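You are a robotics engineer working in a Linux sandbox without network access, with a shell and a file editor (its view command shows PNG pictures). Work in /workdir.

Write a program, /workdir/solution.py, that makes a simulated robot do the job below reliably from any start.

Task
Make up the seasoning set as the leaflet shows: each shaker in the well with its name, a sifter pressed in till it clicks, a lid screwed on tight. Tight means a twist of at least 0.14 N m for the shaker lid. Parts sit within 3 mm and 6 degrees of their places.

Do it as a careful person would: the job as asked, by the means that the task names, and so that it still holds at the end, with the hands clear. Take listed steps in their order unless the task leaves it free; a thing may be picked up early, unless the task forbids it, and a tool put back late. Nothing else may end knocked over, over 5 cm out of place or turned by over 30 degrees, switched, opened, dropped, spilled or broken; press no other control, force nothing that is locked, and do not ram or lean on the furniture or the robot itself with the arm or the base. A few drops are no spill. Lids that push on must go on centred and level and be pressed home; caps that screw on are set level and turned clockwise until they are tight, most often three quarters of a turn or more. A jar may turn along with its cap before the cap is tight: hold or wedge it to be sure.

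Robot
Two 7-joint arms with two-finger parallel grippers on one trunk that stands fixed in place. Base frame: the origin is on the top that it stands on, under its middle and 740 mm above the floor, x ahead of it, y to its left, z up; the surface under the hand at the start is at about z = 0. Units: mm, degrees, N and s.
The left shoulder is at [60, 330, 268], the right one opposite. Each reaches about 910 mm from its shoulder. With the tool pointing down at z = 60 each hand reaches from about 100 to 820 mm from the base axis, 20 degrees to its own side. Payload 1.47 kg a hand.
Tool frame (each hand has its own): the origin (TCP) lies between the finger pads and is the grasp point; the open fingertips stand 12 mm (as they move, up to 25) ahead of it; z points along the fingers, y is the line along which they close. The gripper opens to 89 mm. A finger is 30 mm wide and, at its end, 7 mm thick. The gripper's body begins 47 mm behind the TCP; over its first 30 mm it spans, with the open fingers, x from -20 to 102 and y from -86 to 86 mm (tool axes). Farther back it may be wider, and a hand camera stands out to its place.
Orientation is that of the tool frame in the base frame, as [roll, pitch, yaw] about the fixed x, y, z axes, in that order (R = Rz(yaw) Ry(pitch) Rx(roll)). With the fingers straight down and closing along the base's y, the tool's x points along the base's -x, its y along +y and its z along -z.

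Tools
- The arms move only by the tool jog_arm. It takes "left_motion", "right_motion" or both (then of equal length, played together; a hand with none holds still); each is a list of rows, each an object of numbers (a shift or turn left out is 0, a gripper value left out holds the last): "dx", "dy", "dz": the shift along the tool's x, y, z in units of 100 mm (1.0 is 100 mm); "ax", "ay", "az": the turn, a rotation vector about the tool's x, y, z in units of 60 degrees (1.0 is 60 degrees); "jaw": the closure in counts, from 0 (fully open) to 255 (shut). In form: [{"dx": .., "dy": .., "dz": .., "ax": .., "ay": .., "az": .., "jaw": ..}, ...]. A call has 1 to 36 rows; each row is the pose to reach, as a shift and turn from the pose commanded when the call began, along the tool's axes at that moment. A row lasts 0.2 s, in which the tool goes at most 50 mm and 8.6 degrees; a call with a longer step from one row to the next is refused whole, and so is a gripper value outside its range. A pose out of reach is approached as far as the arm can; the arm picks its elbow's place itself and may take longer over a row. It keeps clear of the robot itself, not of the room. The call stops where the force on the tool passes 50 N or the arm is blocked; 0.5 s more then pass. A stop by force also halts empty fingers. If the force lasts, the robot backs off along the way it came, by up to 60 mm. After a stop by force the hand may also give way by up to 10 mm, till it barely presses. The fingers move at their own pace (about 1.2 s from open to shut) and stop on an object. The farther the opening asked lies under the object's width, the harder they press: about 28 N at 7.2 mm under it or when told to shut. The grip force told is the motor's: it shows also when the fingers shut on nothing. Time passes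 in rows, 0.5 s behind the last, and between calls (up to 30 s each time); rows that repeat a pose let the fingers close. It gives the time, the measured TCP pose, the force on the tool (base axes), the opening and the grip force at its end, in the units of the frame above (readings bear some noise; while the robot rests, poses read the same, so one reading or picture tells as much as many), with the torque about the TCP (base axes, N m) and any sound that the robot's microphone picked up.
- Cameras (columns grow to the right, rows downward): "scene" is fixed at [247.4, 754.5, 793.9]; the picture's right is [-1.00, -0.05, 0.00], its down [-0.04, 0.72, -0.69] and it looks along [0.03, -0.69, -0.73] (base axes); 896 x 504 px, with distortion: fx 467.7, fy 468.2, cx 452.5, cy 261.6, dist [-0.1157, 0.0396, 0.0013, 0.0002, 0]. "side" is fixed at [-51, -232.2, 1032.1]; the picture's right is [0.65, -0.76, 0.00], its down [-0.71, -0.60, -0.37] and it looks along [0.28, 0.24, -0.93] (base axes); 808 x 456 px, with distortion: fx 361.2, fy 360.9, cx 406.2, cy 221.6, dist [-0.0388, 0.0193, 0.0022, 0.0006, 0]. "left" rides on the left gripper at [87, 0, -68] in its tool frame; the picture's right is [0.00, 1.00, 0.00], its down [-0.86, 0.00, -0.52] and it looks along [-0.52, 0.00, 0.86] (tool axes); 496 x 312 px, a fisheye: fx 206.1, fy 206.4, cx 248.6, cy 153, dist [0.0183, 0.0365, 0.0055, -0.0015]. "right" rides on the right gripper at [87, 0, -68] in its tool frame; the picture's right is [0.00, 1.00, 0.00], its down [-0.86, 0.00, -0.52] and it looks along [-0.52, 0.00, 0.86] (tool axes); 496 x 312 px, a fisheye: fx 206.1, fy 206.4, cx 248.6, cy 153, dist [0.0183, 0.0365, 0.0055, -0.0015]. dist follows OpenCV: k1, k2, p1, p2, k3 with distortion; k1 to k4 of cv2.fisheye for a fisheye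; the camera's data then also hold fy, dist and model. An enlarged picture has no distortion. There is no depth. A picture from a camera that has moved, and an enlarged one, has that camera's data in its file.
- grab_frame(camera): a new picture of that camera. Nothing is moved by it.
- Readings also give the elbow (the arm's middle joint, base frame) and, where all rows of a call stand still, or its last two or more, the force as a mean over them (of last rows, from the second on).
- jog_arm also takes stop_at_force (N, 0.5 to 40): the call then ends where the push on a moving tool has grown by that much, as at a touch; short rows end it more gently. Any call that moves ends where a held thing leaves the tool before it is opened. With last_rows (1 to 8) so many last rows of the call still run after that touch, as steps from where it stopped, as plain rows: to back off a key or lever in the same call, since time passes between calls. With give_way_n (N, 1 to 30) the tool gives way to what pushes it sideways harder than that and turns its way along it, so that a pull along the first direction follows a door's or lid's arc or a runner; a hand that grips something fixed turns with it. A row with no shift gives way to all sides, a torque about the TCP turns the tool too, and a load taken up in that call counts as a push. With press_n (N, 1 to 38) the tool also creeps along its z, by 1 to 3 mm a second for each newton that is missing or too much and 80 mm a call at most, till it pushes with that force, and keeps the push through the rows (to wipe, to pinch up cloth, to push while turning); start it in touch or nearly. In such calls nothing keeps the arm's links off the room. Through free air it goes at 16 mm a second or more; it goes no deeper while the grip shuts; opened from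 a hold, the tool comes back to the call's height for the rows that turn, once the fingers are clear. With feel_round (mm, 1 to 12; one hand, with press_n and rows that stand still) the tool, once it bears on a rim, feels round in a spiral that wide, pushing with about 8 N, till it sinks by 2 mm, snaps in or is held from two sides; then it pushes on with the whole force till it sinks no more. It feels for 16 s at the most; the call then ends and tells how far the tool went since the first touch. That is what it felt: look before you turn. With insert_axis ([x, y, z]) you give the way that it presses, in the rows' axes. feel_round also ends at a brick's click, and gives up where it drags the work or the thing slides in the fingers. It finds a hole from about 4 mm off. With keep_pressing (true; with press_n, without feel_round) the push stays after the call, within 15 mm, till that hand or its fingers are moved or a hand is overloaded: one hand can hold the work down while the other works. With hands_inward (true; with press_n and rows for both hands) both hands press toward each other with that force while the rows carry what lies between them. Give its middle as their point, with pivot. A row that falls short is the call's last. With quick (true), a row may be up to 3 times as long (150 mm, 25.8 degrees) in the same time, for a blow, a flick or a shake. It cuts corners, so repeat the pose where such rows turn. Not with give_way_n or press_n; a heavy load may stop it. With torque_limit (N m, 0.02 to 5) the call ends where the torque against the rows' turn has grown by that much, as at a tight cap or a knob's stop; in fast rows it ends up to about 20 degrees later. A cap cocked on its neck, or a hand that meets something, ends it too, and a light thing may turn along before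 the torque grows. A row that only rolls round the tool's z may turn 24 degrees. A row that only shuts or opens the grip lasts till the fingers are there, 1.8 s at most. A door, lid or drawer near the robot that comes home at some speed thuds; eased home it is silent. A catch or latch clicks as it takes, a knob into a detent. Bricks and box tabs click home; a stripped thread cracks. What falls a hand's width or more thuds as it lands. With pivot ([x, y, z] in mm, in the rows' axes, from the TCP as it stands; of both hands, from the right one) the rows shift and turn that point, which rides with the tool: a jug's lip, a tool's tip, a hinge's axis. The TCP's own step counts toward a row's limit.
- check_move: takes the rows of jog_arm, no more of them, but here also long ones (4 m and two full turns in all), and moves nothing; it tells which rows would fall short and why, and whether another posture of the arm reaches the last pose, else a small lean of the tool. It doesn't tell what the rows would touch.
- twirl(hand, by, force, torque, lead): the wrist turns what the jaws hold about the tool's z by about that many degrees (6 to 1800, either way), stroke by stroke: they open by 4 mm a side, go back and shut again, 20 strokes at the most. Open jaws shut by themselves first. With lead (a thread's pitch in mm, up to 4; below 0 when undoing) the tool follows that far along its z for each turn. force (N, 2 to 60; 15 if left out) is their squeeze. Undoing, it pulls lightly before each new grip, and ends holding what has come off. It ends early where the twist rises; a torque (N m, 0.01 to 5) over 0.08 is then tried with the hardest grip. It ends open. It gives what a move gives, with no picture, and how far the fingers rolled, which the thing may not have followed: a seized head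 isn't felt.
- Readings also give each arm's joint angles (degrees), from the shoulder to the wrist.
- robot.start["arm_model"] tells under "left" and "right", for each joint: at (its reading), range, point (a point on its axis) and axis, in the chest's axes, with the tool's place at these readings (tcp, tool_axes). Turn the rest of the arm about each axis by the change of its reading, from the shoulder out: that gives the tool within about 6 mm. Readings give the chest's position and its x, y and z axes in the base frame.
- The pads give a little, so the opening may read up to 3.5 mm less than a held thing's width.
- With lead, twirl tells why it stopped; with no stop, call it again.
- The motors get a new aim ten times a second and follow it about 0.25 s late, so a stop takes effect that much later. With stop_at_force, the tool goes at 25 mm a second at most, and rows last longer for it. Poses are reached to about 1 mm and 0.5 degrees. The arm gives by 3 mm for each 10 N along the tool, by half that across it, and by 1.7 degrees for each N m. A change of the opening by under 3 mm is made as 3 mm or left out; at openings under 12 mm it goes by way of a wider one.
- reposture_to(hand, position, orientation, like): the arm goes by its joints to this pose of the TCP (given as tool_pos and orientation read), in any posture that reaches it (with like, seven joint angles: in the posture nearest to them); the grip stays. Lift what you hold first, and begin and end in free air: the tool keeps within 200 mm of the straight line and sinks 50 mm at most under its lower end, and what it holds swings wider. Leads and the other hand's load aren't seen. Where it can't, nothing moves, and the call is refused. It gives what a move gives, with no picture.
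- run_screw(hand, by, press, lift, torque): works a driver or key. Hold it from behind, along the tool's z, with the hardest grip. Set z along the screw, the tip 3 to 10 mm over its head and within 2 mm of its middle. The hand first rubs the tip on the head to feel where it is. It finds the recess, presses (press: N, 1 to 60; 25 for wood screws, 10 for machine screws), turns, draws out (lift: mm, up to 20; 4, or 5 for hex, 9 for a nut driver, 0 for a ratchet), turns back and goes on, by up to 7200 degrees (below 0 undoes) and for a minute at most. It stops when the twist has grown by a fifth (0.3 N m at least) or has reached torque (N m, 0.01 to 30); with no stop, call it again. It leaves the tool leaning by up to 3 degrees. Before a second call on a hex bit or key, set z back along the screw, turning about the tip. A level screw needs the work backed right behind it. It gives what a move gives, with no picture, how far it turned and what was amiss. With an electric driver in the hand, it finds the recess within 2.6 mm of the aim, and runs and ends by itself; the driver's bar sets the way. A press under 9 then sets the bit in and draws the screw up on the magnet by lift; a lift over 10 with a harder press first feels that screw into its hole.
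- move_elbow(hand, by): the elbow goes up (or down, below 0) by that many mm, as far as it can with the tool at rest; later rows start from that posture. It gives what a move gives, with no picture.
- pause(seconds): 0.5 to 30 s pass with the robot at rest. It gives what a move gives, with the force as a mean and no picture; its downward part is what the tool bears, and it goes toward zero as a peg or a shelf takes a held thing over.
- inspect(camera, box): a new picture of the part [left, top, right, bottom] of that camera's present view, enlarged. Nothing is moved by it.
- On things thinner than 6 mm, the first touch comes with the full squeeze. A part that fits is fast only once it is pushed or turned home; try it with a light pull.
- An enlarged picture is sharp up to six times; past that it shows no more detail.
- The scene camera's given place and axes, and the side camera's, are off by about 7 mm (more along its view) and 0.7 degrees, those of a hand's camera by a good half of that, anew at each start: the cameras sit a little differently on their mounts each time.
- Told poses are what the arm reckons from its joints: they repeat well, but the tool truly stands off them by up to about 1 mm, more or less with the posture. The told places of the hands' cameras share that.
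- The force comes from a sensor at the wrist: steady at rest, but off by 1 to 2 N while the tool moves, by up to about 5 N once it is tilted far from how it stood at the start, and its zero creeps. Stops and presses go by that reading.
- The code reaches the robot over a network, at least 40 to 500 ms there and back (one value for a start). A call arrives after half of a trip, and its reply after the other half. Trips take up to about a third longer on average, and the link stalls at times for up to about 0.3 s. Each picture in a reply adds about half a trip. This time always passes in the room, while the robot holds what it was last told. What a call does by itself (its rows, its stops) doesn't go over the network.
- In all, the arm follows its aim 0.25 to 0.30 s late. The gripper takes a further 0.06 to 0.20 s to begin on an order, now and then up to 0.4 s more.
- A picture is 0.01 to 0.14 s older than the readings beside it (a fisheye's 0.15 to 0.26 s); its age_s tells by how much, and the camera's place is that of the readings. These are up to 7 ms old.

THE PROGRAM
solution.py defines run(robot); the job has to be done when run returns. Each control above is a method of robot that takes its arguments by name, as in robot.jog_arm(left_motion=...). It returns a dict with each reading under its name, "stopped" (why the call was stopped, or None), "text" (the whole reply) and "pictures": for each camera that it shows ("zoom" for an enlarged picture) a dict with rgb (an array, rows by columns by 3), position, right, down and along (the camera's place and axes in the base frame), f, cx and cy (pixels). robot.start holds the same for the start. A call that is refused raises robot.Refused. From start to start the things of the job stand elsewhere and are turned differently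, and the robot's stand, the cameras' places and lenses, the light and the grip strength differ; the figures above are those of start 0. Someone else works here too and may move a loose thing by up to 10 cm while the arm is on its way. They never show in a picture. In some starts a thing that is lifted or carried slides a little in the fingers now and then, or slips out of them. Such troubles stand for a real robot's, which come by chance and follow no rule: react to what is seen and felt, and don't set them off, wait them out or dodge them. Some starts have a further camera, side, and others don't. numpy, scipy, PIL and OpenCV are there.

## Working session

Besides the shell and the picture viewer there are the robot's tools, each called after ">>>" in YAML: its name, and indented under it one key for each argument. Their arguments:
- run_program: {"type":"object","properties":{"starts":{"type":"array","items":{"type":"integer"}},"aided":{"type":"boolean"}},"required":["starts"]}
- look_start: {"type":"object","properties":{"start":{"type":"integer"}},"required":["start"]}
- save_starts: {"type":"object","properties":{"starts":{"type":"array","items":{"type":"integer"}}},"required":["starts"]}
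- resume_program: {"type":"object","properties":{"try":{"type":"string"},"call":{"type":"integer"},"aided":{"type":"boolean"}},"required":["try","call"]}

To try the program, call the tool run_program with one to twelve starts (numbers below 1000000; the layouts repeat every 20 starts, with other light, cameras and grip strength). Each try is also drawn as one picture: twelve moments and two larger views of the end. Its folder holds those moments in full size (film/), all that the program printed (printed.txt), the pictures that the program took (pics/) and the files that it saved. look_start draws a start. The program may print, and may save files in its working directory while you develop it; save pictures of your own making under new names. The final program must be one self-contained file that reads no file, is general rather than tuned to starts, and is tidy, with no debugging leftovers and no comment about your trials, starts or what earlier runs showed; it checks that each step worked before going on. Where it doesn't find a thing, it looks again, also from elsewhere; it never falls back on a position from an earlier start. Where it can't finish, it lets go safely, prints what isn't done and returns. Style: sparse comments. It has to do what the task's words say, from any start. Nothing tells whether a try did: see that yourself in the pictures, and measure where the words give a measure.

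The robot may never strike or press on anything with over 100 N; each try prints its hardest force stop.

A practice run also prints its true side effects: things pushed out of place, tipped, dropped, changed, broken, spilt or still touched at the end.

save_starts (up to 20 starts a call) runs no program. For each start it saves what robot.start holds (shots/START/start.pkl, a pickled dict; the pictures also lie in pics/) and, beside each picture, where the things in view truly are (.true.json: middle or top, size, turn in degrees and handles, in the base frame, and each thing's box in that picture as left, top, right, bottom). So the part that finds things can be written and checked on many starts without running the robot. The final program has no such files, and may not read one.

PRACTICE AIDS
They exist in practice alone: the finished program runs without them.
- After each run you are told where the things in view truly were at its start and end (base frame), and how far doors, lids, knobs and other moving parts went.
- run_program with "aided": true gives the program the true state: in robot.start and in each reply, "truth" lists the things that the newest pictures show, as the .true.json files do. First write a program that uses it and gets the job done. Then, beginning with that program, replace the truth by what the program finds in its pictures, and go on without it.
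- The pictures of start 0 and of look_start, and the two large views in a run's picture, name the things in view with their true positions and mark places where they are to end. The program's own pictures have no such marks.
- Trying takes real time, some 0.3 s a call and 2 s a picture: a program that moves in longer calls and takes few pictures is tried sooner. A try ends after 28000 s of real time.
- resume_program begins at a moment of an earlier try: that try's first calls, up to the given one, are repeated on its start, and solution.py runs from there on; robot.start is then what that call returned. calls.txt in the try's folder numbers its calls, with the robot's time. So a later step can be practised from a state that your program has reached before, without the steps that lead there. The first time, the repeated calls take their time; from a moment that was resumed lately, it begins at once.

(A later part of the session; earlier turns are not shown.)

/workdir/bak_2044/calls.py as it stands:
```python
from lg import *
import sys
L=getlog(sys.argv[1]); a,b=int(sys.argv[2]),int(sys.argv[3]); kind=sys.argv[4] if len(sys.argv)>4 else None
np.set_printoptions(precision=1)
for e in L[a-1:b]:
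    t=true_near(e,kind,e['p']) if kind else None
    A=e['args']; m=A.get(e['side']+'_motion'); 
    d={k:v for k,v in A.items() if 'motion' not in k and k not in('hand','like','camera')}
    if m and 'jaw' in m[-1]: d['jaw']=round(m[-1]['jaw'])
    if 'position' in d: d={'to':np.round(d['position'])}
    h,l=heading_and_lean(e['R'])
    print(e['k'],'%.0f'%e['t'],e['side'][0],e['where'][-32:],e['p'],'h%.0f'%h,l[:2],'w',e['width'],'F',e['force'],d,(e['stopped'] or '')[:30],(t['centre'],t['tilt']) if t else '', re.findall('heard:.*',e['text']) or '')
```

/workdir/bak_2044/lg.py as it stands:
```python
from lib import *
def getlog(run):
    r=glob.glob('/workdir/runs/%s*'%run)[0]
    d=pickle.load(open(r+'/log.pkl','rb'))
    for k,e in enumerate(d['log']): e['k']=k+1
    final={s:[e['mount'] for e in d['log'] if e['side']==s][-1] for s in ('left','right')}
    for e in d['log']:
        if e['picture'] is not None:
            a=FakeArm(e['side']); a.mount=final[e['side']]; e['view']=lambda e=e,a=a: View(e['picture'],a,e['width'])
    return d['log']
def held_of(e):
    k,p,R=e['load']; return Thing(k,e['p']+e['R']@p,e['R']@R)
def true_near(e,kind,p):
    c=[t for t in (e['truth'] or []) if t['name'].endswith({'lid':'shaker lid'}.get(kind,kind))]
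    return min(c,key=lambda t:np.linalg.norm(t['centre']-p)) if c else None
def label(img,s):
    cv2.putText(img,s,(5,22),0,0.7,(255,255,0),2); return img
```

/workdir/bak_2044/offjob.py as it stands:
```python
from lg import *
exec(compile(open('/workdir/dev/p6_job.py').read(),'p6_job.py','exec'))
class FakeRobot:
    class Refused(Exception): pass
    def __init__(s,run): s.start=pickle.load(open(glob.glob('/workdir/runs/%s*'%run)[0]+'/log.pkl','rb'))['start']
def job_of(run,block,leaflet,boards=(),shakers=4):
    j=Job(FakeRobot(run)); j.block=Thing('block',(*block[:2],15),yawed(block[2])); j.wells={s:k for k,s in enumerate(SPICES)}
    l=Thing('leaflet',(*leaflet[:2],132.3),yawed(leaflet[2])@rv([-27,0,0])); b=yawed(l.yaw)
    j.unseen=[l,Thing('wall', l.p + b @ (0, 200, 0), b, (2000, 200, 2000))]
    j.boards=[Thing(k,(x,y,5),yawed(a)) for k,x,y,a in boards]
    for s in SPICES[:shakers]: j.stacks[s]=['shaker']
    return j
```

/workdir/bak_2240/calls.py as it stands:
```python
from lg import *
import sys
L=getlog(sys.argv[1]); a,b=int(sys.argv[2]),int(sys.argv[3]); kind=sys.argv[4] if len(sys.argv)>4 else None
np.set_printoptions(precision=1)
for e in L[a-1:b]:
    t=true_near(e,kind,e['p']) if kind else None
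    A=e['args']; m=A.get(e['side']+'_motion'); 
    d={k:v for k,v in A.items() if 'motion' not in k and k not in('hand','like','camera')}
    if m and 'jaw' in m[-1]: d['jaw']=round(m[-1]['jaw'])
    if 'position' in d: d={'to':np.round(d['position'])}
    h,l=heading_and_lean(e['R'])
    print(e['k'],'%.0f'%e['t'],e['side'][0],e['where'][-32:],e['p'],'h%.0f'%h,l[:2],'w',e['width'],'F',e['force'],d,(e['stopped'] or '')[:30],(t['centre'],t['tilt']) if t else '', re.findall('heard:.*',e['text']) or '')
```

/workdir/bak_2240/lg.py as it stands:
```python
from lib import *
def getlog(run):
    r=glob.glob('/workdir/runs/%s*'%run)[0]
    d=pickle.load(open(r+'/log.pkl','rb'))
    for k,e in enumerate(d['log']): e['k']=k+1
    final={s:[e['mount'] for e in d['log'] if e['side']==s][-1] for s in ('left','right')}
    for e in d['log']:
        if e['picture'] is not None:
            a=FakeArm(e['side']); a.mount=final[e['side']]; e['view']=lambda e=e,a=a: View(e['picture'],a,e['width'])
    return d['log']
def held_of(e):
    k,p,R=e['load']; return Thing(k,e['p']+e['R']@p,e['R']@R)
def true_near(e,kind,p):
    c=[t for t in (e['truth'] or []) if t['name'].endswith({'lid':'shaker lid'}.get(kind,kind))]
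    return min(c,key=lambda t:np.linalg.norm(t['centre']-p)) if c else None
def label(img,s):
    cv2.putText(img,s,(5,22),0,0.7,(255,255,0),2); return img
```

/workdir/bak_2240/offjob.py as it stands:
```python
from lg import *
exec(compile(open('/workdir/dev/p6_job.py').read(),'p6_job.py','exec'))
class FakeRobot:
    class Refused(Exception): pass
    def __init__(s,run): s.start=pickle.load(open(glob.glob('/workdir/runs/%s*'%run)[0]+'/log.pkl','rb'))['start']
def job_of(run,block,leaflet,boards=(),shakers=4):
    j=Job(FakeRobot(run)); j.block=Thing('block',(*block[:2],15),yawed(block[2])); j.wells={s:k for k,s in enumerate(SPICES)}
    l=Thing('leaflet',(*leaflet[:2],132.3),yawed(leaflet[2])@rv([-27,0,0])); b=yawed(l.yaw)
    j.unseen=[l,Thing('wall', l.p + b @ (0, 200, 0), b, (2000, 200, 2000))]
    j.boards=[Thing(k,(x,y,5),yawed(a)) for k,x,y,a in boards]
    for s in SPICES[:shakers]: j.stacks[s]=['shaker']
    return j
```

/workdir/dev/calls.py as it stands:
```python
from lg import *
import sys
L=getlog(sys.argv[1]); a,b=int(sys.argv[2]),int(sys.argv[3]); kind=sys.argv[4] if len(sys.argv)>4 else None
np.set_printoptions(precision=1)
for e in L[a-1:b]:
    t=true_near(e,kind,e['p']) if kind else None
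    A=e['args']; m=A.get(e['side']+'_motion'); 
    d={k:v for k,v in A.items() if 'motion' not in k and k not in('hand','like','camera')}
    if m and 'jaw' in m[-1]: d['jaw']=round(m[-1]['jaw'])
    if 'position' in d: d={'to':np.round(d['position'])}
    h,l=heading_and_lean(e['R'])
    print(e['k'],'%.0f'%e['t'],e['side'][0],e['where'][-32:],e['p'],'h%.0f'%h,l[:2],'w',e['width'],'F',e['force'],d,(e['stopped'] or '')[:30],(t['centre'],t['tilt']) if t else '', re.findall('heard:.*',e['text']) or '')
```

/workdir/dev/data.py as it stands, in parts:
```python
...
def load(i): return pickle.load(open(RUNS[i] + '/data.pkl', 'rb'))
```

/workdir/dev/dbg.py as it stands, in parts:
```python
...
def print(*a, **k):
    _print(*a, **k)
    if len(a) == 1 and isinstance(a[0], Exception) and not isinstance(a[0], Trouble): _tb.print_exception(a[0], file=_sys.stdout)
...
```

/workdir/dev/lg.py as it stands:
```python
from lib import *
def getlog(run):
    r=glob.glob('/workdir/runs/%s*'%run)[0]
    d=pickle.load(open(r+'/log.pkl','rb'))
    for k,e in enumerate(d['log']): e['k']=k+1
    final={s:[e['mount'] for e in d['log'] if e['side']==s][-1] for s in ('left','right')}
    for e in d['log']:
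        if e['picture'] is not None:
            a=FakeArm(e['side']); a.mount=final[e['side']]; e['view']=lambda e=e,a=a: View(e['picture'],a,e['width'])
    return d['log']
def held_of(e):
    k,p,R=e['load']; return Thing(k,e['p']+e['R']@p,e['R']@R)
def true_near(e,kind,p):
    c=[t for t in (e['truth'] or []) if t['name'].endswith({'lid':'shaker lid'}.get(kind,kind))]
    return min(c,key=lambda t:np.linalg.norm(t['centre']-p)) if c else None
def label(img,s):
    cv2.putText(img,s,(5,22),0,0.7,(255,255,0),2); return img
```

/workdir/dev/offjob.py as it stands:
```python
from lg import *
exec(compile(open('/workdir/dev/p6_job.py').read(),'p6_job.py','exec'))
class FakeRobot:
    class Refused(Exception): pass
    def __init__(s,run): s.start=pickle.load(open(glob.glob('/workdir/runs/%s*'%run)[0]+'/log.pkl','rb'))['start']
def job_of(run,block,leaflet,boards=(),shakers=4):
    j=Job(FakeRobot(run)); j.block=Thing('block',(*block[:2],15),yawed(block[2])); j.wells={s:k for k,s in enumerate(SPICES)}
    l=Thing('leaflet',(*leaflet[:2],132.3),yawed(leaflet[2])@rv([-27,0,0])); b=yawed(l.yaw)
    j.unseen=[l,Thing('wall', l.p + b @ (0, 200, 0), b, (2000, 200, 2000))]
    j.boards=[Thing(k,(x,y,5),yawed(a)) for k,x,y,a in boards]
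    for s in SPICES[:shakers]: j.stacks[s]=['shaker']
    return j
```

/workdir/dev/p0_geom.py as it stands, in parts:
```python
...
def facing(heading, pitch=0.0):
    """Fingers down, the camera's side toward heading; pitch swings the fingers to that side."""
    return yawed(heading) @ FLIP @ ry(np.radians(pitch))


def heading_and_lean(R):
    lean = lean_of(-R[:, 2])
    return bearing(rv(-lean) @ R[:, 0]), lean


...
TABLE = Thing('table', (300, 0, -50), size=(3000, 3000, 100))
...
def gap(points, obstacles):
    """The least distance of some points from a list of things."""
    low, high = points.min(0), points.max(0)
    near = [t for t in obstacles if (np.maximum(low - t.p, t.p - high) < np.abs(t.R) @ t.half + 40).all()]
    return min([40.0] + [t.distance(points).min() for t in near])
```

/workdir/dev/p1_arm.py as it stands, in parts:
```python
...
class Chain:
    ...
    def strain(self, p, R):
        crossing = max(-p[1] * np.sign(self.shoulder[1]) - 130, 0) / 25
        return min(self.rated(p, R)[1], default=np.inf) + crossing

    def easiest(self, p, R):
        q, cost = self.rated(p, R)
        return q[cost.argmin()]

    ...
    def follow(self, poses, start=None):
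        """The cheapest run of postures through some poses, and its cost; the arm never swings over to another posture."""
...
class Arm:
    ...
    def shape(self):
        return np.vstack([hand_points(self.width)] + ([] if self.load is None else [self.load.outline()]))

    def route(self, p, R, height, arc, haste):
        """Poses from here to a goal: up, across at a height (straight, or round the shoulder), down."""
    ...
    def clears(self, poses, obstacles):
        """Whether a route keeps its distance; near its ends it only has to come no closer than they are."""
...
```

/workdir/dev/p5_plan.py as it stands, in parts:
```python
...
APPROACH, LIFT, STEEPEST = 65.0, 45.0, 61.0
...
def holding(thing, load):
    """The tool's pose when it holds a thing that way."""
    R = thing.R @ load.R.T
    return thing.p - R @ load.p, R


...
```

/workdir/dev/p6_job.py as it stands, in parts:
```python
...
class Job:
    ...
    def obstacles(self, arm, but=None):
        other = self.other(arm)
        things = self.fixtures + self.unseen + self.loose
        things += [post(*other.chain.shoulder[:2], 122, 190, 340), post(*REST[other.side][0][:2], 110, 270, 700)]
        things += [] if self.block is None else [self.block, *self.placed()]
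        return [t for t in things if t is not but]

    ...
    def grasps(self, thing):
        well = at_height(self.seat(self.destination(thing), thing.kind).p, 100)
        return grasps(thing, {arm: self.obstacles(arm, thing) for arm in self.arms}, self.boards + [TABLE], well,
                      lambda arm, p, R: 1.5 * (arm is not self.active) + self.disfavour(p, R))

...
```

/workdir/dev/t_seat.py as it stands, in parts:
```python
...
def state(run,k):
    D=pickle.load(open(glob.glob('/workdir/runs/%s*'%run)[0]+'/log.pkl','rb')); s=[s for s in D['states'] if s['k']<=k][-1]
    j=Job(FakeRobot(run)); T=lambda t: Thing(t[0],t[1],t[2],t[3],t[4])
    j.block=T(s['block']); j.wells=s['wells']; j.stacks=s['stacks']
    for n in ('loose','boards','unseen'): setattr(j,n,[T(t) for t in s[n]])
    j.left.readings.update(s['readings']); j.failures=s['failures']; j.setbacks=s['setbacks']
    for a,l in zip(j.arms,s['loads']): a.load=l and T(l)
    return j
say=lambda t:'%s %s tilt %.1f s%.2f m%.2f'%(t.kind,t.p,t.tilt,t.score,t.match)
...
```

```bash
cd /workdir/dev && grep -v "^   felt\|twirl\|gauge_load" /workdir/runs/018_start8/printed.txt | sed -n 14,70p | cut -c1-170; python3 calls.py 018_start8 100 160 | cut -c1-220
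```

```text
  sifter [153.  -41.6  15.6] tilt 0.6 yaw 30.2 s0.80 m0.80
  lid [284.    4.2  16.9] tilt 22.9 yaw 55.0 s0.79 m0.79
  lid [ 183.8 -234.4   15.5] tilt 17.8 yaw -58.1 s0.77 m0.77
  lid [ 344.2 -204.4   16.5] tilt 17.5 yaw -0.6 s0.71 m0.71
#116 t158 cpu0.8 examine: left garlic [322.  553.9  46.3] tilt 0.0 yaw 32.3 s1.09 m0.83 | truth garlic shaker d=[ 0.  -0.1  0.3] tilt 0 yaw -58.0
#124 t172 cpu0.0 take: left p [321.8 553.7  68.7] head 32 slant 0 w 42.0 load [ 0.1 -0.  22.6] lean [0. 0.]
#133 t183 cpu0.1 gauge_seat: garlic [225.5 317.5  46. ] head 93
the garlic did not go in
#148 t202 cpu0.1 gauge_seat: garlic [225.4 315.4  46. ] head 93
#164 t228 cpu0.8 examine: left pepper [170.7 573.   46.3] tilt 0.0 yaw 16.4 s1.17 m0.86 | truth pepper shaker d=[-1.3  0.   0.3] tilt 0 yaw 106.0
#171 t240 cpu0.0 take: left p [170.3 573.1  68.2] head 16 slant 0 w 42.0 load [ 0. -0. 22.] lean [0. 0.]
#183 t254 cpu0.0 gauge_seat: pepper [237.7  90.5  46. ] head 3
#198 t279 cpu0.7 examine: left paprika [240.7 522.4  46.5] tilt 0.0 yaw -4.1 s1.20 m0.86 | truth paprika shaker d=[-0.3  0.4  0.5] tilt 0 yaw -4.0
#207 t299 cpu0.0 take: left p [241.  522.9  67.7] head -94 slant 0 w 42.0 load [-0.  -0.  21.4] lean [0. 0.]
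#216 t308 cpu0.0 gauge_seat: paprika [230.6 240.9  46. ] head -177
#235 t337 cpu0.9 examine: left basil [258.4 437.9  46.6] tilt 0.0 yaw 85.1 s1.14 m0.85 | truth basil shaker d=[-0.6  0.9  0.6] tilt 0 yaw -95.0
#243 t352 cpu0.0 take: left p [258.2 437.3  68.8] head 85 slant 0 w 42.0 load [-0.1  0.  22.4] lean [0. 0.]
#253 t365 cpu0.0 gauge_seat: basil [234.2 165.8  46. ] head -177
#266 t393 cpu0.3 examine: left sifter [ 192.2 -169.2   16. ] tilt 0.0 yaw 13.3 s0.96 m0.96 | truth sifter d=[ 1.2 -0.2  0. ] tilt 0 yaw 13.0
there is no pose for it
#273 t406 cpu0.2 examine: left lid [285.7   2.5  17.9] tilt 23.9 yaw 57.6 s0.95 m0.96 | truth shaker lid d=[ 1.7 -0.5  0.9] tilt 24 yaw -174.0
#281 t420 cpu0.0 take: left p [285.4   1.2  40. ] head -90 slant 26 w 41.6 load [ 9.4  0.  20. ] lean [  0. -50.]
DROP lid [162.3 158.3 112.8] 115.00065392181358
LANDED {'name': 'shaker lid', 'centre': [63.0, 34.0, 10.0], 'size': [42.0, 42.0, 20.0], 'yaw': -91.0, 'tilt': 180, 'foot_top_z': [0.0, 20.0]}
#331 t499 cpu0.3 examine: left sifter [ 154.2 -115.4   16.4] tilt 0.0 yaw 29.8 s0.96 m0.96 | truth sifter d=[ 1.2 -0.4  0.4] tilt 0 yaw 90.0
there is no pose for it
#345 t522 cpu0.3 examine: right lid [ 343.9 -204.5   17. ] tilt 15.4 yaw -2.3 s0.90 m0.81 | truth shaker lid d=[-0.1  0.5  1. ] tilt 20 yaw 24.0
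   !! go/travel reposture_to reposture_to was refused: it found no way there; nothing moved
   !! go/travel reposture_to reposture_to was refused: it found no way there; nothing moved
   !! go/travel reposture_to reposture_to was refused: it found no way there; nothing moved
   !! go/travel reposture_to reposture_to was refused: it found no way there; nothing moved
#366 t552 cpu0.0 take: left p [ 339.9 -201.8   39.2] head 165 slant 36 w 40.7 load [10.8  0.  19.8] lean [  0. -50.]
DROP lid [195.6  95.7 112. ] 89.9
LANDED {'name': 'shaker lid', 'centre': [197.0, 80.0, 51.0], 'size': [42.0, 42.0, 20.0], 'yaw': 81.0, 'tilt': 131, 'foot_top_z': [25.0, 77.0]}
#409 t619 cpu0.3 examine: right sifter [ 224.6 -114.    16.8] tilt 0.0 yaw 30.0 s0.98 m0.98 | truth sifter d=[-0.4  1.   0.8] tilt 0 yaw 90.0
#416 t630 cpu0.0 take: right p [ 224.5 -113.9   40.5] head 60 slant 0 w 33.7 load [-0.1  0.  23.7] lean [0. 0.]
DROP sifter [191.3 180.6 106.3] 19.90024106947951
LANDED {'name': 'sifter', 'centre': [191.0, 180.0, 36.0], 'size': [34.0, 34.0, 11.0], 'yaw': 119.0, 'tilt': 0, 'foot_top_z': [30.0, 41.0]}
#470 t719 cpu2.3 examine: left lid [  86.  -215.7    9.4] tilt 0.0 yaw -2.3 s0.91 m0.90 | truth shaker lid d=[ 1.  -0.7 -0.6] tilt 0 yaw -155.0
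there is no pose for it
#476 t729 cpu0.3 examine: left sifter [154.  -43.2  16.2] tilt 0.0 yaw 29.8 s0.97 m0.97 | truth sifter d=[ 1.  -0.2  0.2] tilt 0 yaw 90.0
there is no pose for it
#491 t753 cpu0.4 examine: right lid [ 184.  -234.7   17.1] tilt 20.6 yaw -56.0 s0.97 m0.97 | truth shaker lid d=[0.  1.3 1.1] tilt 20 yaw -64.0
#499 t766 cpu0.0 take: right p [ 185.9 -234.6   39.3] head 79 slant 30 w 41.6 load [10.5 -0.  19.7] lean [  0. -50.]
DROP lid [294.4 137.9 120. ] 110.00011938747623
LANDED {'name': 'shaker lid', 'centre': [298.0, 105.0, 10.0], 'size': [42.0, 42.0, 20.0], 'yaw': 131.0, 'tilt': 180, 'foot_top_z': [0.0, 20.0]}
calls 527 pictures 84 real 458 cpu 57
100 130 r urvey/study_block/look/go/travel [257.4 203.7 238.5] h0 [ 0.1 -9.8] w 88.9 F [0.2, 0.0, 0.2] {'to': array([257., 204., 239.])}   
101 132 r urvey/study_block/look/go/travel [211.4 117.6 219.9] h0 [  0.2 -20. ] w 88.9 F [0.0, 0.1, 0.5] {'to': array([212., 118., 220.])}   
102 133 r urvey/study_block/look/go/travel [211.6 117.7 166.5] h0 [ -0.3 -20.1] w 88.9 F [-0.4, 0.0, 0.7] {'to': array([212., 118., 167.])}   
103 134 r /study_block/look/go/travel/rest [211.6 117.8 167. ] h0 [ -0.2 -20.1] w 88.9 F [-0.4, 0.2, 0.7] {'seconds': 0.5}   
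104 134 r ey/study_block/look/picture/zoom [211.6 117.8 167. ] h0 [ -0.2 -20.1] w 88.9 F [-0.4, 0.2, 0.7] {'box': [169, 91, 321, 213]}   
105 143 r e/look_round/look/go/park/travel [320.6  36.6 200.1] h5 [  0.1 -15.1] w 88.9 F [0.4, 0.1, 0.4] {'to': array([321.,  37., 200.])}   
106 145 r e/look_round/look/go/park/travel [397.2 -68.  234. ] h10 [ -0.1 -10.3] w 88.9 F [0.2, 0.1, 0.7] {'to': array([397., -68., 234.])}   
107 146 r e/look_round/look/go/park/travel [ 436.3 -184.2  266.9] h15 [ 0.2 -5.2] w 88.9 F [0.4, 0.0, 0.4] {'to': array([ 437., -184.,  267.])}   
108 148 r e/look_round/look/go/park/travel [ 440.5 -299.   300. ] h20 [ 0.2 -0.2] w 88.9 F [0.0, 0.2, 0.6] {'to': array([ 440., -300.,  300.])}   
109 150 r k_round/look/go/park/travel/rest [ 440.5 -299.1  300. ] h20 [ 0.2 -0.2] w 88.9 F [0.3, -0.1, 0.8] {'seconds': 0.5}   
110 152 l xamine/look_round/look/go/travel [337.7 557.  231.4] h15 [ 0.1 -0.1] w 88.9 F [0.0, -0.1, 0.1] {'to': array([338., 557., 231.])}   
111 153 l xamine/look_round/look/go/travel [346.6 555.1 161.6] h0 [-0.2  0.3] w 88.9 F [-0.3, -0.1, -0.1] {'to': array([347., 555., 161.])}   
112 154 l e/look_round/look/go/travel/rest [346.6 555.1 162. ] h0 [-0.1  0.2] w 88.9 F [-0.5, 0.1, -0.1] {'seconds': 0.5}   
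113 154 l ine/look_round/look/picture/zoom [346.6 555.1 162. ] h0 [-0.1  0.2] w 88.9 F [-0.5, 0.1, -0.1] {'box': [180, 85, 312, 229]}   
114 157 l xamine/look_round/look/go/travel [322.5 579.4 161.9] h90 [-0.1 -0.2] w 88.9 F [0.1, -0.5, -0.1] {'to': array([323., 579., 161.])}   
115 158 l e/look_round/look/go/travel/rest [322.6 579.3 161.9] h90 [-0.1 -0.2] w 88.9 F [0.2, -0.3, 0.1] {'seconds': 0.5}   
116 158 l ine/look_round/look/picture/zoom [322.6 579.3 161.9] h90 [-0.1 -0.2] w 88.9 F [0.2, -0.3, 0.1] {'box': [178, 86, 310, 229]}   
117 162 l fetch/go/travel [321.5 553.5 132.7] h32 [-0.1  0. ] w 88.9 F [-0.7, -0.5, 0.2] {'to': array([322., 554., 133.])}   
118 163 l fetch/go/travel/rest [321.7 553.7 133. ] h32 [-0.1 -0.1] w 88.9 F [-0.6, -0.2, 0.1] {'seconds': 0.5}   
119 164 l fetch/grip [321.7 553.7 133. ] h32 [-0.1 -0.1] w 62.0 F [-0.6, -0.1, 0.2] {'jaw': 77}   
120 164 l fetch/picture/zoom [321.7 553.7 133. ] h32 [-0.1 -0.1] w 62.0 F [-0.6, -0.1, 0.2] {'box': [197, 96, 299, 210]}   
121 168 l fetch/take/feel [322.3 554.5  74.2] h32 [-0.2 -0. ] w 62.0 F [0.0, -0.2, 0.0] {'stop_at_force': 6}   
122 169 l fetch/take/settle [321.6 553.6  73. ] h32 [-0.2 -0.1] w 62.0 F [-0.2, -0.2, 0.2] {}   
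123 170 l fetch/take/feel [322.  553.9  68.4] h32 [-0.2 -0.1] w 62.0 F [0.0, 0.0, 0.1] {'stop_at_force': 4}   
124 172 l fetch/take/grip [321.8 553.7  68.7] h32 [ 0.2 -0.3] w 42.0 F [-0.4, -0.4, 0.9] {'jaw': 255}   
125 174 l fetch/glide [321.7 554.1 112.8] h32 [ 0.2 -0.1] w 42.0 F [-0.5, 0.0, -1.4] {}   
126 175 l insert/go/travel [321.8 554.7 140. ] h32 [ 0.2 -0.1] w 42.0 F [-0.3, -0.3, -1.8] {'to': array([322., 554., 140.])}   
127 177 l insert/go/travel [331.5 429.5 140.6] h53 [ 0.2 -0. ] w 42.0 F [0.0, -0.4, -1.4] {'to': array([332., 430., 140.])}   
128 179 l insert/go/travel [293.9 328.7 140. ] h73 [-0.1  0. ] w 42.0 F [-0.2, 0.1, -1.4] {'to': array([295., 329., 140.])}   
129 180 l insert/go/travel [227.1 266.7 139.8] h93 [ 0.1 -0.2] w 42.0 F [0.0, 0.2, -1.4] {'to': array([228., 266., 140.])}   
130 181 l insert/go/travel [227.5 266.3 114.1] h93 [ 0.  -0.2] w 42.0 F [-0.7, 0.0, -1.3] {'to': array([228., 266., 114.])}   
131 183 l insert/go/travel/rest [227.4 266.1 114.1] h93 [ 0.1 -0.2] w 42.0 F [-0.4, -0.1, -1.0] {'seconds': 0.5}   
132 183 l insert/gauge_load/picture/zoom [227.4 266.1 114.1] h93 [ 0.1 -0.2] w 42.0 F [-0.4, -0.1, -1.0] {'box': [169, 124, 327, 287]}   
133 183 l insert/gauge_seat/picture/zoom [227.4 266.1 114.1] h93 [ 0.1 -0.2] w 42.0 F [-0.4, -0.1, -1.0] {'box': [157, 0, 305, 192]}   
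134 186 l insert/glide [225.9 317.8  96.8] h93 [-0.   0.2] w 42.0 F [-0.2, -0.3, -1.4] {}   
135 187 l insert/feel [226. 319.  92.] h93 [-0.   0.2] w 42.0 F [-0.3, -0.5, -1.0] {'stop_at_force': 4}   
136 188 l insert/settle [224.9 318.2  91.3] h93 [0.1 0.3] w 42.0 F [0.1, -0.1, -1.3] {}   
137 189 l insert/settle [226.1 318.4  91.1] h93 [0.1 0.2] w 42.0 F [0.1, -0.4, -1.0] {}   
138 190 l insert/settle [225.6 318.5  91.1] h93 [0.5 0. ] w 42.0 F [-0.5, -0.1, -1.5] {}   
139 192 l insert/feel [225.1 317.8  87.2] h93 [ 0.4 -0.1] w 42.0 F [-0.4, -0.3, -1.2] {'stop_at_force': 3.5} stopped in row 6 (left hand):   
140 194 l insert [225.3 318.   80.8] h93 [ 0.  -0.2] w 42.0 F [-0.2, -2.7, -0.3] {'press_n': 6}   
141 195 l insert/feel [225.5 318.1  80.4] h93 [ 0.  -0.2] w 42.0 F [-0.3, -0.8, -0.9] {'stop_at_force': 3.5} stopped in row 1 (left hand):   
142 196 l insert/glide [225.4 317.9 108.6] h93 [0.3 0. ] w 42.0 F [-0.3, 0.1, -1.4] {}   
143 198 l insert/go/travel [225.2 317.8 175.5] h93 [0.3 0.1] w 42.0 F [-0.3, -0.1, -1.7] {'to': array([225., 318., 175.])}   
144 200 l insert/go/travel [228.2 268.8 175.6] h93 [ 0.2 -0.1] w 42.0 F [-0.3, -0.5, -1.1] {'to': array([228., 268., 175.])}   
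145 201 l insert/go/travel [228.2 268.5 114. ] h93 [0.2 0. ] w 42.0 F [-0.2, 0.4, -1.3] {'to': array([228., 268., 113.])}   
146 202 l insert/go/travel/rest [228.2 268.6 113.6] h93 [0.2 0.1] w 42.0 F [-0.3, 0.3, -1.4] {'seconds': 0.5}   
147 202 l insert/gauge_load/picture/zoom [228.2 268.6 113.6] h93 [0.2 0.1] w 42.0 F [-0.3, 0.3, -1.4] {'box': [169, 126, 326, 288]}   
148 202 l insert/gauge_seat/picture/zoom [228.2 268.6 113.6] h93 [0.2 0.1] w 42.0 F [-0.3, 0.3, -1.4] {'box': [157, 0, 305, 193]}   
149 206 l insert/glide [225.3 315.4  96.9] h93 [ 0.3 -0.1] w 42.0 F [-0.3, 0.1, -1.4] {}   
150 207 l insert/feel [225.4 316.3  91.8] h93 [ 0.2 -0.1] w 42.0 F [-0.5, 0.2, -1.7] {'stop_at_force': 4}   
151 208 l insert/settle [225.4 316.5  91.9] h93 [ 0.3 -0.1] w 42.0 F [-0.3, 0.2, -1.8] {}   
152 209 l insert/settle [226.6 316.6  90.9] h93 [-0.2  0.1] w 42.0 F [-0.3, 0.3, -1.5] {}   
153 210 l insert/settle [225.3 316.   91. ] h93 [ 0.3 -0.2] w 42.0 F [0.4, 0.2, -2.0] {}   
154 214 l insert/feel [225.9 316.8  68.9] h93 [ 0.3 -0.2] w 42.0 F [-0.3, 0.1, -0.6] {'stop_at_force': 3.5} stopped in row 18 (left hand):  
155 216 l insert/release/grip [225.5 316.   68.9] h93 [ 0.3 -0.2] w 53.2 F [-0.3, 0.1, -0.4] {'jaw': 103}   
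156 218 l insert/glide [225.5 316.4 134.5] h93 [ 0.3 -0.4] w 53.2 F [0.0, 0.3, 0.0] {}   
157 220 l xamine/look_round/look/go/travel [253.6 400.  143.5] h97 [ 0.1 -0.2] w 53.2 F [-0.2, 0.0, -0.5] {'to': array([254., 400., 143.])}   
158 222 l xamine/look_round/look/go/travel [236.9 502.8 152.4] h101 [ 0.1 -0.2] w 53.2 F [-0.3, -0.1, 0.0] {'to': array([237., 502., 152.])}   
159 223 l xamine/look_round/look/go/travel [164.2 598.  161.3] h105 [-0.3 -0.1] w 53.2 F [0.6, -0.2, 0.2] {'to': array([164., 597., 160.])}   
160 224 l e/look_round/look/go/travel/rest [164.1 597.1 160.5] h105 [-0.1  0.1] w 53.2 F [0.2, -0.3, 0.0] {'seconds': 0.5}   
```

```bash
cd /workdir/dev && cat kin.py | head -60; cat t_self3.py; python3 - <<'E'
from t_seat import *
L=getlog('018_start8')
j=Job(FakeRobot('018_start8'))
print(j.left.chain.limits, j.left.chain.upper, j.left.chain.fore, j.left.chain.hand)
for k in (127,128,129,130,134,139,154,156,157,216,220,225): print(k,L[k-1]['p'],L[k-1]['q'].round())
E
```

```text
def ry(a):
    c, s = np.cos(a), np.sin(a)
    o = np.zeros_like(c)
    return np.stack([c, o, s, o, o + 1, o, -s, o, c], -1).reshape(np.shape(c) + (3, 3))


def rz(a):
    c, s = np.cos(a), np.sin(a)
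    o = np.zeros_like(c)
    return np.stack([c, -s, o, s, c, o, o, o, o + 1], -1).reshape(np.shape(c) + (3, 3))


class Chain:
    """Closed-form kinematics of one arm, from the model that the robot tells."""

    def __init__(self, model, chest):
        points = np.array(model['point'] + [model['tcp']], float)
        axes = np.array(model['axis'], float)
        for j, angle in enumerate(model['at']):
            back = rv(-angle * axes[j] / np.linalg.norm(axes[j]))
            points[j + 1:] = (points[j + 1:] - points[j]) @ back.T + points[j]
            axes[j + 1:] = axes[j + 1:] @ back.T
        self.sign = np.sign(axes[:, 1] + axes[:, 2])
        self.limits = np.array(model['range'], float)
        self.shoulder = points[0] + chest
        self.upper, self.fore, self.hand = np.diff(points[[0, 3, 5, 7]], axis=0) * [1, 0, 1]

    def postures(self, p, R):
        """All postures (degrees) that reach a pose, with the points that outline their elbows."""
        q7 = np.radians(np.arange(-174.0, 175, 2))
        R6 = R @ np.diag([-1.0, -1, 1]) @ rz(-q7)
        reach = p - R6 @ self.hand - self.shoulder
        a, b = np.linalg.norm(self.upper), np.linalg.norm(self.fore)
        with np.errstate(invalid='ignore'):
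            bend = np.arccos(((reach ** 2).sum(1) - a * a - b * b) / (2 * a * b))
            q4 = bend + np.arctan2(*self.upper[::2]) - np.arctan2(*self.fore[::2])
            v = ry(-q4) @ self.upper + self.fore
            u = np.einsum('nji,nj->ni', R6, reach)
            q5 = np.arcsin(-u[:, 1] / v[:, 0])
        q4, q7, u, v, R6 = (np.concatenate([x, x]) for x in (q4, q7, u, v, R6))
        q5 = np.r_[q5, np.pi - q5]
        q6 = np.arctan2(v[:, 0] * np.cos(q5), v[:, 2]) - np.arctan2(u[:, 0], u[:, 2])
        R4 = R6 @ ry(-q6) @ rz(-q5)
        R3 = R4 @ ry(-q4)
        q1 = np.arctan2(R3[:, 1, 2], R3[:, 0, 2])
        q2 = np.arccos(np.clip(R3[:, 2, 2], -1, 1))
        q3 = np.arctan2(R3[:, 2, 1], -R3[:, 2, 0])
        q = np.degrees(np.c_[q1, q2, q3, q4, q5, q6, q7])
        q = np.r_[q, q * [1, -1, 1, 1, 1, 1, 1] + [180, 0, 180, 0, 0, 0, 0]] * self.sign
        q[:, [0, 2, 4, 5]] = wrap(q[:, [0, 2, 4, 5]])
        elbow = self.shoulder + R3 @ self.upper
        outline = np.stack([elbow, elbow - R3[:, :, 0] * self.upper[0], elbow + R4[:, :, 0] * self.fore[0]], 1)
        outline = np.r_[outline, outline]
        ok = ((q > self.limits[:, 0]) & (q < self.limits[:, 1])).all(1)
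        return q[ok], outline[ok]
from lg import *
rows,ch=pickle.load(open('self.pkl','rb'))
def fk(c,q):
    a=np.radians(np.array(q)*c.sign)
    R3=rz(a[0])@ry(a[1])@rz(a[2]); R4=R3@ry(a[3]); 
    el=c.shoulder+R3@c.upper; wr=el+R4@c.fore
    return el,wr,R3,R4
out=[]
for r in rows:
    if np.abs(r['q']-r['q0'])[:6].max()>70 or r['stopped'] and not r['ok'] and 'blocked' in r['stopped']: continue
    c=ch[r['side']]; el,wr,R3,R4=fk(c,r['q'])
    f0=el+R4[:,0]*c.fore[0]; t=np.linspace(0,1,8)[:,None]
    fore=f0+t*(wr-f0); tool=r['p']-r['R'][:,2]*np.linspace(60,250,5)[:,None]
    a=np.radians(r['q'][0]*c.sign[0])
    d=lambda P,s: np.linalg.norm((P-c.shoulder)@rz(a)-[0,70*s,0],axis=1).min()
    pole=np.hypot(*np.r_[fore,tool][:,:2].T).min()
    out.append((r['run'],r['k'],r['side'][0],r['ok'],r['q'].round(),round(d(fore,1)),round(d(fore,-1)),round(d(tool,1)),round(d(tool,-1)),round(pole),r['p'].round()))
for col in (5,6,7,8,9):
    print('col',col)
    for o in sorted(out,key=lambda o:o[col])[:(60 if col==7 else 22)]: print('  ',o[3],o[col],o[0],o[1],o[2],o[4],o[-1])
[[-175.  175.]
 [-116.  118.]
 [-175.  175.]
 [  -3.  181.]
 [-175.  175.]
 [ -95.  178.]
 [-175.  175.]] [ 52.45   0.   293.05] [-77.53   0.   342.53] [-75.88  -0.   246.83]
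127 [331.5 429.5 140.6] [-21. -30.   1. 160.   0.  50.  32.]
128 [293.9 328.7 140. ] [ -7. -45.   8. 169.   7.  57.  68.]
129 [227.1 266.7 139.8] [  5. -68.  18. 176.  17.  71.  99.]
130 [227.5 266.3 114.1] [  1. -67.  27. 179.  26.  68.  94.]
134 [225.9 317.8  96.8] [ 35. -78. -44. 181. -44.  78. 128.]
139 [225.1 317.8  87.2] [ 43. -88. -56. 181. -57.  87. 137.]
154 [225.9 316.8  68.9] [  50. -102.  -72.  181.  -72.  101.  144.]
156 [225.5 316.4 134.5] [ 56. -96. -48. 174. -49. 100. 145.]
157 [253.6 400.  143.5] [  5. -60. -26. 172. -24.  67.  98.]
216 [279.9 243.1 112.4] [  44.  -43.  -27.  170.  -23.   52. -138.]
220 [230.3 242.1  90.3] [  42.  -56.  -23.  181.  -23.   55. -135.]
225 [230.2 242.7  68.2] [  52.  -54.  -41.  181.  -41.   53. -126.]
```

```bash
cd /workdir/dev && cat > t_203.py <<'E'
from t_seat import *
L=getlog('021_start203'); j=state('021_start203',236); a=j.right
print(a.p,a.joints, heading_and_lean(a.R), a.load.p)
for e in L[215:235]: print(e['k'],e['where'],e['p'],e['q'].round())
p=np.array([327.,-58,113]); obs=j.obstacles(a)+j.boards+[TABLE]
for h in (-90,0,90,180):
  R=facing(h+5.6)
  print('h',h,a.chain.strain(p,R))
  for height in (113,140,175,220,270,330):
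    for arc in (True,False):
        poses=a.route(p,R,height,arc,0)
        print(' ',height,arc,a.clears(poses,obs),a.chain.follow(poses,a.joints)[1],[round(a.chain.strain(*x),1) for x in poses])
for t in obs: print(t.kind,t.p,round(gap(a.shape()@a.R.T+a.p,[t]),1))
E
python3 t_203.py
```

```text
[254.6 355.6 112.4] [ 78.5  64.1 -12.8  37.6  11.8  79.1 159.3] (np.float64(-88.6), array([-0. ,  0.1,  0. ])) [-0.31 -0.   21.56]
216 fetch/go/park/travel/rest [329.6 559.9 300.2] [-27. -25. -11. 129.  -5.  76.  -6.]
217 fetch/go/travel [ 479.6 -208.5  271.8] [ 13.  -8.   3. 118.   1.  70.  14.]
218 fetch/go/travel [ 495.4 -101.3  244.9] [ 18.   4.  10. 110.  -1.  67.  44.]
219 fetch/go/travel [483.2  16.2 216.8] [ 34.  15.   6. 100.  -2.  65.  75.]
220 fetch/go/travel [439.4 138.1 188.8] [ 54.  28.  -4.  86.   2.  66. 102.]
221 fetch/go/travel [363.6 253.2 161.5] [ 68.  42.  -8.  68.   6.  70. 130.]
222 fetch/go/travel [254.1 355.7 132.8] [ 77.  65.  -9.  33.   8.  83. 161.]
223 fetch/go/travel/rest [254.3 355.7 133.3] [ 77.  65.  -9.  33.   8.  83. 161.]
224 fetch/grip [254.3 355.7 133.2] [ 77.  65.  -9.  33.   8.  83. 161.]
225 fetch/picture/zoom [254.3 355.7 133.2] [ 77.  65.  -9.  33.   8.  83. 161.]
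226 fetch/take/feel [255.4 356.7  74. ] [ 79.  65. -13.  42.  12.  74. 159.]
227 fetch/take/feel [254.4 356.   67.8] [ 79.  65. -13.  43.  12.  73. 159.]
228 fetch/take/grip [254.6 356.   67.7] [ 79.  65. -13.  43.  12.  73. 159.]
229 fetch/glide [254.6 355.6 112.4] [ 78.  64. -13.  38.  12.  79. 159.]
230 let_go/feel [254.6 356.   67.7] [ 79.  65. -13.  43.  12.  73. 159.]
231 let_go/release/grip [254.6 356.   67.7] [ 79.  65. -13.  43.  12.  73. 159.]
232 let_go/glide [254.7 355.7 133. ] [ 78.  65. -12.  32.  11.  83. 160.]
233 park/travel [362.8 253.  160.9] [ 68.  41.  -8.  69.   6.  70. 130.]
234 park/travel [439.7 137.9 189. ] [ 54.  28.  -4.  86.   2.  66. 102.]
235 park/travel [482.9  16.2 216.2] [ 37.  15.   2. 100.  -0.  65.  74.]
h -90 2.7393283934203667e-05
  113 True False 3.6698553856938174 [np.float64(4.9), np.float64(0.5), np.float64(0.0), np.float64(0.0)]
  113 False False 4.107696349031769 [np.float64(5.2), np.float64(0.8), np.float64(0.0), np.float64(0.0)]
  140 True False inf [np.float64(inf), np.float64(5.0), np.float64(0.5), np.float64(0.0), np.float64(0.0), np.float64(0.0)]
  140 False False inf [np.float64(inf), np.float64(5.2), np.float64(0.8), np.float64(0.0), np.float64(0.0), np.float64(0.0)]
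  175 True False inf [np.float64(inf), np.float64(5.0), np.float64(0.5), np.float64(0.0), np.float64(0.0), np.float64(0.0)]
  175 False False inf [np.float64(inf), np.float64(5.2), np.float64(0.8), np.float64(0.3), np.float64(0.0), np.float64(0.0)]
  220 True False inf [np.float64(inf), np.float64(5.0), np.float64(0.5), np.float64(0.0), np.float64(0.0), np.float64(0.0)]
  220 False False inf [np.float64(inf), np.float64(5.2), np.float64(0.9), np.float64(0.0), np.float64(0.0), np.float64(0.0)]
  270 True False inf [np.float64(inf), np.float64(5.0), np.float64(0.5), np.float64(0.0), np.float64(0.1), np.float64(0.0)]
  270 False False inf [np.float64(inf), np.float64(5.2), np.float64(0.9), np.float64(0.0), np.float64(0.1), np.float64(0.0)]
  330 True False inf [np.float64(inf), np.float64(5.0), np.float64(0.5), np.float64(0.0), np.float64(0.1), np.float64(0.0)]
  330 False False inf [np.float64(inf), np.float64(5.2), np.float64(0.9), np.float64(0.0), np.float64(0.1), np.float64(0.0)]
h 0 2.7393283934201858e-05
  113 True False 3.9208328468790756 [np.float64(4.8), np.float64(0.5), np.float64(0.0), np.float64(0.0)]
  113 False False 4.172970031220829 [np.float64(4.9), np.float64(0.8), np.float64(0.0), np.float64(0.0)]
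  140 True False inf [np.float64(inf), np.float64(4.8), np.float64(0.5), np.float64(0.0), np.float64(0.0), np.float64(0.0)]
  140 False False inf [np.float64(inf), np.float64(4.9), np.float64(0.8), np.float64(0.0), np.float64(0.0), np.float64(0.0)]
  175 True False inf [np.float64(inf), np.float64(4.8), np.float64(0.5), np.float64(0.0), np.float64(0.0), np.float64(0.0)]
  175 False False inf [np.float64(inf), np.float64(4.9), np.float64(0.8), np.float64(0.5), np.float64(0.0), np.float64(0.0)]
  220 True False inf [np.float64(inf), np.float64(4.8), np.float64(0.5), np.float64(0.2), np.float64(0.0), np.float64(0.0)]
  220 False False inf [np.float64(inf), np.float64(4.9), np.float64(0.8), np.float64(0.0), np.float64(0.0), np.float64(0.0)]
  270 True False inf [np.float64(inf), np.float64(4.8), np.float64(0.5), np.float64(0.0), np.float64(0.1), np.float64(0.0)]
  270 False False inf [np.float64(inf), np.float64(4.9), np.float64(0.8), np.float64(0.0), np.float64(0.1), np.float64(0.0)]
  330 True False inf [np.float64(inf), np.float64(4.8), np.float64(0.5), np.float64(0.0), np.float64(0.1), np.float64(0.0)]
  330 False False inf [np.float64(inf), np.float64(4.9), np.float64(0.8), np.float64(0.0), np.float64(0.1), np.float64(0.0)]
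h 90 2.739328393420292e-05
  113 True False 4.836660468542204 [np.float64(4.8), np.float64(0.5), np.float64(0.0), np.float64(0.0)]
  113 False False 5.079275167591771 [np.float64(4.9), np.float64(0.8), np.float64(0.0), np.float64(0.0)]
  140 True False inf [np.float64(inf), np.float64(4.8), np.float64(0.5), np.float64(0.0), np.float64(0.0), np.float64(0.0)]
  140 False False inf [np.float64(inf), np.float64(4.9), np.float64(0.8), np.float64(0.0), np.float64(0.0), np.float64(0.0)]
  175 True False inf [np.float64(inf), np.float64(4.8), np.float64(0.5), np.float64(0.0), np.float64(0.0), np.float64(0.0)]
  175 False False inf [np.float64(inf), np.float64(4.9), np.float64(0.8), np.float64(0.5), np.float64(0.0), np.float64(0.0)]
  220 True False inf [np.float64(inf), np.float64(4.8), np.float64(0.5), np.float64(0.3), np.float64(0.0), np.float64(0.0)]
  220 False False inf [np.float64(inf), np.float64(4.9), np.float64(0.8), np.float64(0.0), np.float64(0.0), np.float64(0.0)]
  270 True False inf [np.float64(inf), np.float64(4.8), np.float64(0.5), np.float64(0.0), np.float64(0.1), np.float64(0.0)]
  270 False False inf [np.float64(inf), np.float64(4.9), np.float64(0.8), np.float64(0.0), np.float64(0.1), np.float64(0.0)]
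  330 True False inf [np.float64(inf), np.float64(4.8), np.float64(0.5), np.float64(0.0), np.float64(0.1), np.float64(0.0)]
  330 False False inf [np.float64(inf), np.float64(4.9), np.float64(0.8), np.float64(0.0), np.float64(0.1), np.float64(0.0)]
h 180 2.7393283934212357e-05
  113 True False 6.265931824712367 [np.float64(4.8), np.float64(0.5), np.float64(0.0), np.float64(0.0)]
  113 False False 6.505238918927282 [np.float64(4.9), np.float64(0.8), np.float64(0.0), np.float64(0.0)]
  140 True False inf [np.float64(inf), np.float64(4.8), np.float64(0.5), np.float64(0.0), np.float64(0.0), np.float64(0.0)]
  140 False False inf [np.float64(inf), np.float64(4.9), np.float64(0.8), np.float64(0.0), np.float64(0.0), np.float64(0.0)]
  175 True False inf [np.float64(inf), np.float64(4.8), np.float64(0.5), np.float64(0.0), np.float64(0.0), np.float64(0.0)]
  175 False False inf [np.float64(inf), np.float64(4.9), np.float64(0.8), np.float64(0.5), np.float64(0.0), np.float64(0.0)]
  220 True False inf [np.float64(inf), np.float64(4.8), np.float64(0.5), np.float64(0.1), np.float64(0.0), np.float64(0.0)]
  220 False False inf [np.float64(inf), np.float64(4.9), np.float64(0.8), np.float64(0.0), np.float64(0.0), np.float64(0.0)]
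  270 True False inf [np.float64(inf), np.float64(4.8), np.float64(0.5), np.float64(0.0), np.float64(0.1), np.float64(0.0)]
  270 False False inf [np.float64(inf), np.float64(4.9), np.float64(0.8), np.float64(0.0), np.float64(0.1), np.float64(0.0)]
  330 True False inf [np.float64(inf), np.float64(4.8), np.float64(0.5), np.float64(0.0), np.float64(0.1), np.float64(0.0)]
  330 False False inf [np.float64(inf), np.float64(4.9), np.float64(0.8), np.float64(0.0), np.float64(0.1), np.float64(0.0)]
post [ 0.  0. 55.] 40.0
post [  0.   0. 555.] 40.0
wall [ 300. -590.  500.] 40.0
corner [ 620. -507.  130.] 40.0
post [ 59.9 329.9 170. ] 40.0
post [  59.9 -330.1  170. ] 40.0
leaflet [540.6   81.12 132.31] 40.0
wall [740.27  92.6  132.31] 40.0
shaker [273.53 425.38  46.52] 26.4
sifter [ 344.69 -124.69   15.68] 40.0
sifter [ 254.27 -142.07   15.89] 40.0
sifter [ 365.78 -230.16   15.64] 40.0
sifter [ 253.65 -214.15   15.84] 40.0
lid [ 400.25 -168.32   19.83] 40.0
lid [ 407.47 -309.11   19.87] 40.0
lid [ 191.96 -272.88    9.87] 40.0
lid [ 325.44 -287.16   19.98] 40.0
post [ 59.9 329.9 265. ] 14.7
post [330. 560. 485.] 35.3
block [299.45 101.85  15.  ] 40.0
shaker [300.3  214.98  46.  ] 40.0
shaker [315.09  65.71  46.  ] 40.0
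shaker board [319.26 379.39   5.  ] 40.0
lid board [ 325.78 -214.75    5.  ] 40.0
table [300.   0. -50.] 40.0
```

```bash
cd /workdir/dev && grep -n "no way\|examine\|take\|seek" /workdir/runs/021_start207/printed.txt | sed -n 14,50p | cut -c1-150; cat > t_207.py <<'E'
from t_seat import *
import time
L=getlog('021_start207')
D=pickle.load(open('/workdir/runs/021_start207/log.pkl','rb'))
print([s['k'] for s in D['states']])
k=int(sys.argv[1]); j=state('021_start207',k); a=j.right
part=min(j.loose,key=lambda t:np.linalg.norm(t.p-(53,-179,6))); print(say(part), a.p, a.joints, heading_and_lean(a.R))
obs=j.obstacles(a)+j.boards+[TABLE]
for n,(c,g) in zip(range(14),j.grasps(part)):
    p,R=holding(part,g.load); top=p-APPROACH*R[:,2]
    print(n,round(c,1),g.arm.side,top,'head %.0f'%heading_and_lean(R)[0],heading_and_lean(R)[1],a.chain.easiest(top,R).round(), 'gap',gap(a.shape()@R.T+top,obs))
    if n in (0,2,5):
      for height in (110,140,175,220,270):
        for arc in (True,False):
          for haste in (0,1,-1):
            poses=a.route(top,R,height,arc,haste)
            print('    ',height,arc,haste,a.clears(poses,obs),round(a.chain.follow(poses+[(p,R)],a.joints)[1],1),[float(round(a.chain.strain(*x),1)) for x in poses])
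E

```

```text
53:#345 t503 cpu0.0 take: left p [ 276.9 -104.6   40.6] head 45 slant 0 w 33.6 seen m0.89 load [ 0.   0.  24.4] lean [0. 0.]
59:#383 t555 cpu1.5 examine: right sifter [ 313.1 -179.4   16.8] tilt 0.0 yaw 40.4 s0.00 m0.91 | truth sifter d=[-0.9 -0.4  0.8] tilt 0 yaw -80.0
60:#390 t567 cpu0.0 take: right p [ 313.1 -179.4   41.2] head 40 slant 0 w 33.6 seen m0.91 load [ 0.1  0.  24.2] lean [0. 0.]
66:#421 t608 cpu4.3 examine: right sifter [  51.9 -179.8    6.1] tilt 0.0 yaw 7.0 s0.00 m0.85 | truth sifter d=[-1.1 -0.8  0.1] tilt 0 yaw 7.0
67:the right arm finds no way to [  66. -162.   93.]
68:#428 t632 cpu5.2 examine: right sifter [  52.1 -179.9    5.9] tilt 0.0 yaw 7.1 s0.00 m0.77 | truth sifter d=[-0.9 -0.9 -0.1] tilt 0 yaw 7.0
69:the right arm finds no way to [  66. -162.   93.]
70:#435 t651 cpu3.2 examine: right sifter [  51.8 -179.8    5.9] tilt 0.0 yaw 7.0 s0.00 m0.80 | truth sifter d=[-1.2 -0.8 -0.1] tilt 0 yaw 7.0
71:the right arm finds no way to [  66. -162.   93.]
72:#441 t667 cpu1.8 examine: right sifter [  52.2 -179.5    6.7] tilt 0.0 yaw 7.0 s0.00 m0.85 | truth sifter d=[-0.8 -0.5  0.7] tilt 0 yaw 7.0
73:the right arm finds no way to [  16. -184.   89.]
74:#447 t688 cpu4.7 examine: right sifter [  52.2 -179.9    6.6] tilt 0.0 yaw 7.0 s0.00 m0.88 | truth sifter d=[-0.8 -0.9  0.6] tilt 0 yaw 7.0
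75:the right arm finds no way to [  16. -184.   89.]
76:#454 t709 cpu2.6 examine: right sifter [  52.  -179.9    6. ] tilt 0.0 yaw 67.0 s0.00 m0.80 | truth sifter d=[-1.  -0.9  0. ] tilt 0 yaw 7.0
77:the right arm finds no way to [  55. -157.   93.]
78:#462 t732 cpu5.6 examine: right sifter [  52.  -179.8    6.2] tilt 0.0 yaw 7.1 s0.00 m0.74 | truth sifter d=[-1.  -0.8  0.2] tilt 0 yaw 7.0
79:the right arm finds no way to [  66. -162.   93.]
80:#470 t756 cpu3.7 examine: right sifter [  51.7 -179.8    6. ] tilt 0.0 yaw 7.0 s0.00 m0.89 | truth sifter d=[-1.3 -0.8 -0. ] tilt 0 yaw 7.0
81:the right arm finds no way to [  66. -162.   93.]
82:#477 t775 cpu2.1 examine: right sifter [  52.  -179.8    6.5] tilt 0.0 yaw 7.0 s0.00 m0.88 | truth sifter d=[-1.  -0.8  0.5] tilt 0 yaw 7.0
83:the right arm finds no way to [  16. -184.   89.]
84:#483 t795 cpu4.3 examine: right sifter [  51.9 -179.8    6.5] tilt 0.0 yaw 7.0 s0.00 m0.86 | truth sifter d=[-1.1 -0.8  0.5] tilt 0 yaw 7.0
85:the right arm finds no way to [  16. -184.   89.]
86:#490 t816 cpu3.3 examine: right sifter [  52.  -179.7    6. ] tilt 0.0 yaw 67.0 s0.00 m0.90 | truth sifter d=[-1.  -0.7 -0. ] tilt 0 yaw 7.0
87:the right arm finds no way to [  55. -157.   93.]
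88:#498 t841 cpu5.8 examine: right sifter [  52.3 -179.7    6.3] tilt 0.0 yaw 7.2 s0.00 m0.71 | truth sifter d=[-0.7 -0.7  0.3] tilt 0 yaw 7.0
89:the right arm finds no way to [  16. -184.   88.]
90:#505 t862 cpu4.6 examine: right sifter [  51.7 -180.     6.2] tilt 0.0 yaw 7.0 s0.00 m0.86 | truth sifter d=[-1.3 -1.   0.2] tilt 0 yaw 7.0
91:the right arm finds no way to [  16. -184.   88.]
92:#511 t881 cpu2.2 examine: right sifter [  51.9 -179.8    6.3] tilt 0.0 yaw 7.0 s0.00 m0.89 | truth sifter d=[-1.1 -0.8  0.3] tilt 0 yaw 7.0
93:the right arm finds no way to [  16. -184.   88.]
94:#517 t902 cpu4.8 examine: right sifter [  52.2 -179.8    6.5] tilt 0.0 yaw 7.0 s0.00 m0.86 | truth sifter d=[-0.8 -0.8  0.5] tilt 0 yaw 7.0
95:the right arm finds no way to [  16. -184.   89.]
96:#524 t921 cpu3.2 examine: right sifter [  51.8 -179.9    6.2] tilt 0.0 yaw 7.0 s0.00 m0.88 | truth sifter d=[-1.2 -0.9  0.2] tilt 0 yaw 7.0
97:the right arm finds no way to [  66. -162.   93.]
98:#532 t945 cpu5.2 examine: right sifter [  52.  -179.9    6. ] tilt 0.0 yaw 7.1 s0.00 m0.81 | truth sifter d=[-1.  -0.9 -0. ] tilt 0 yaw 7.0
99:the right arm finds no way to [  66. -162.   93.]
```

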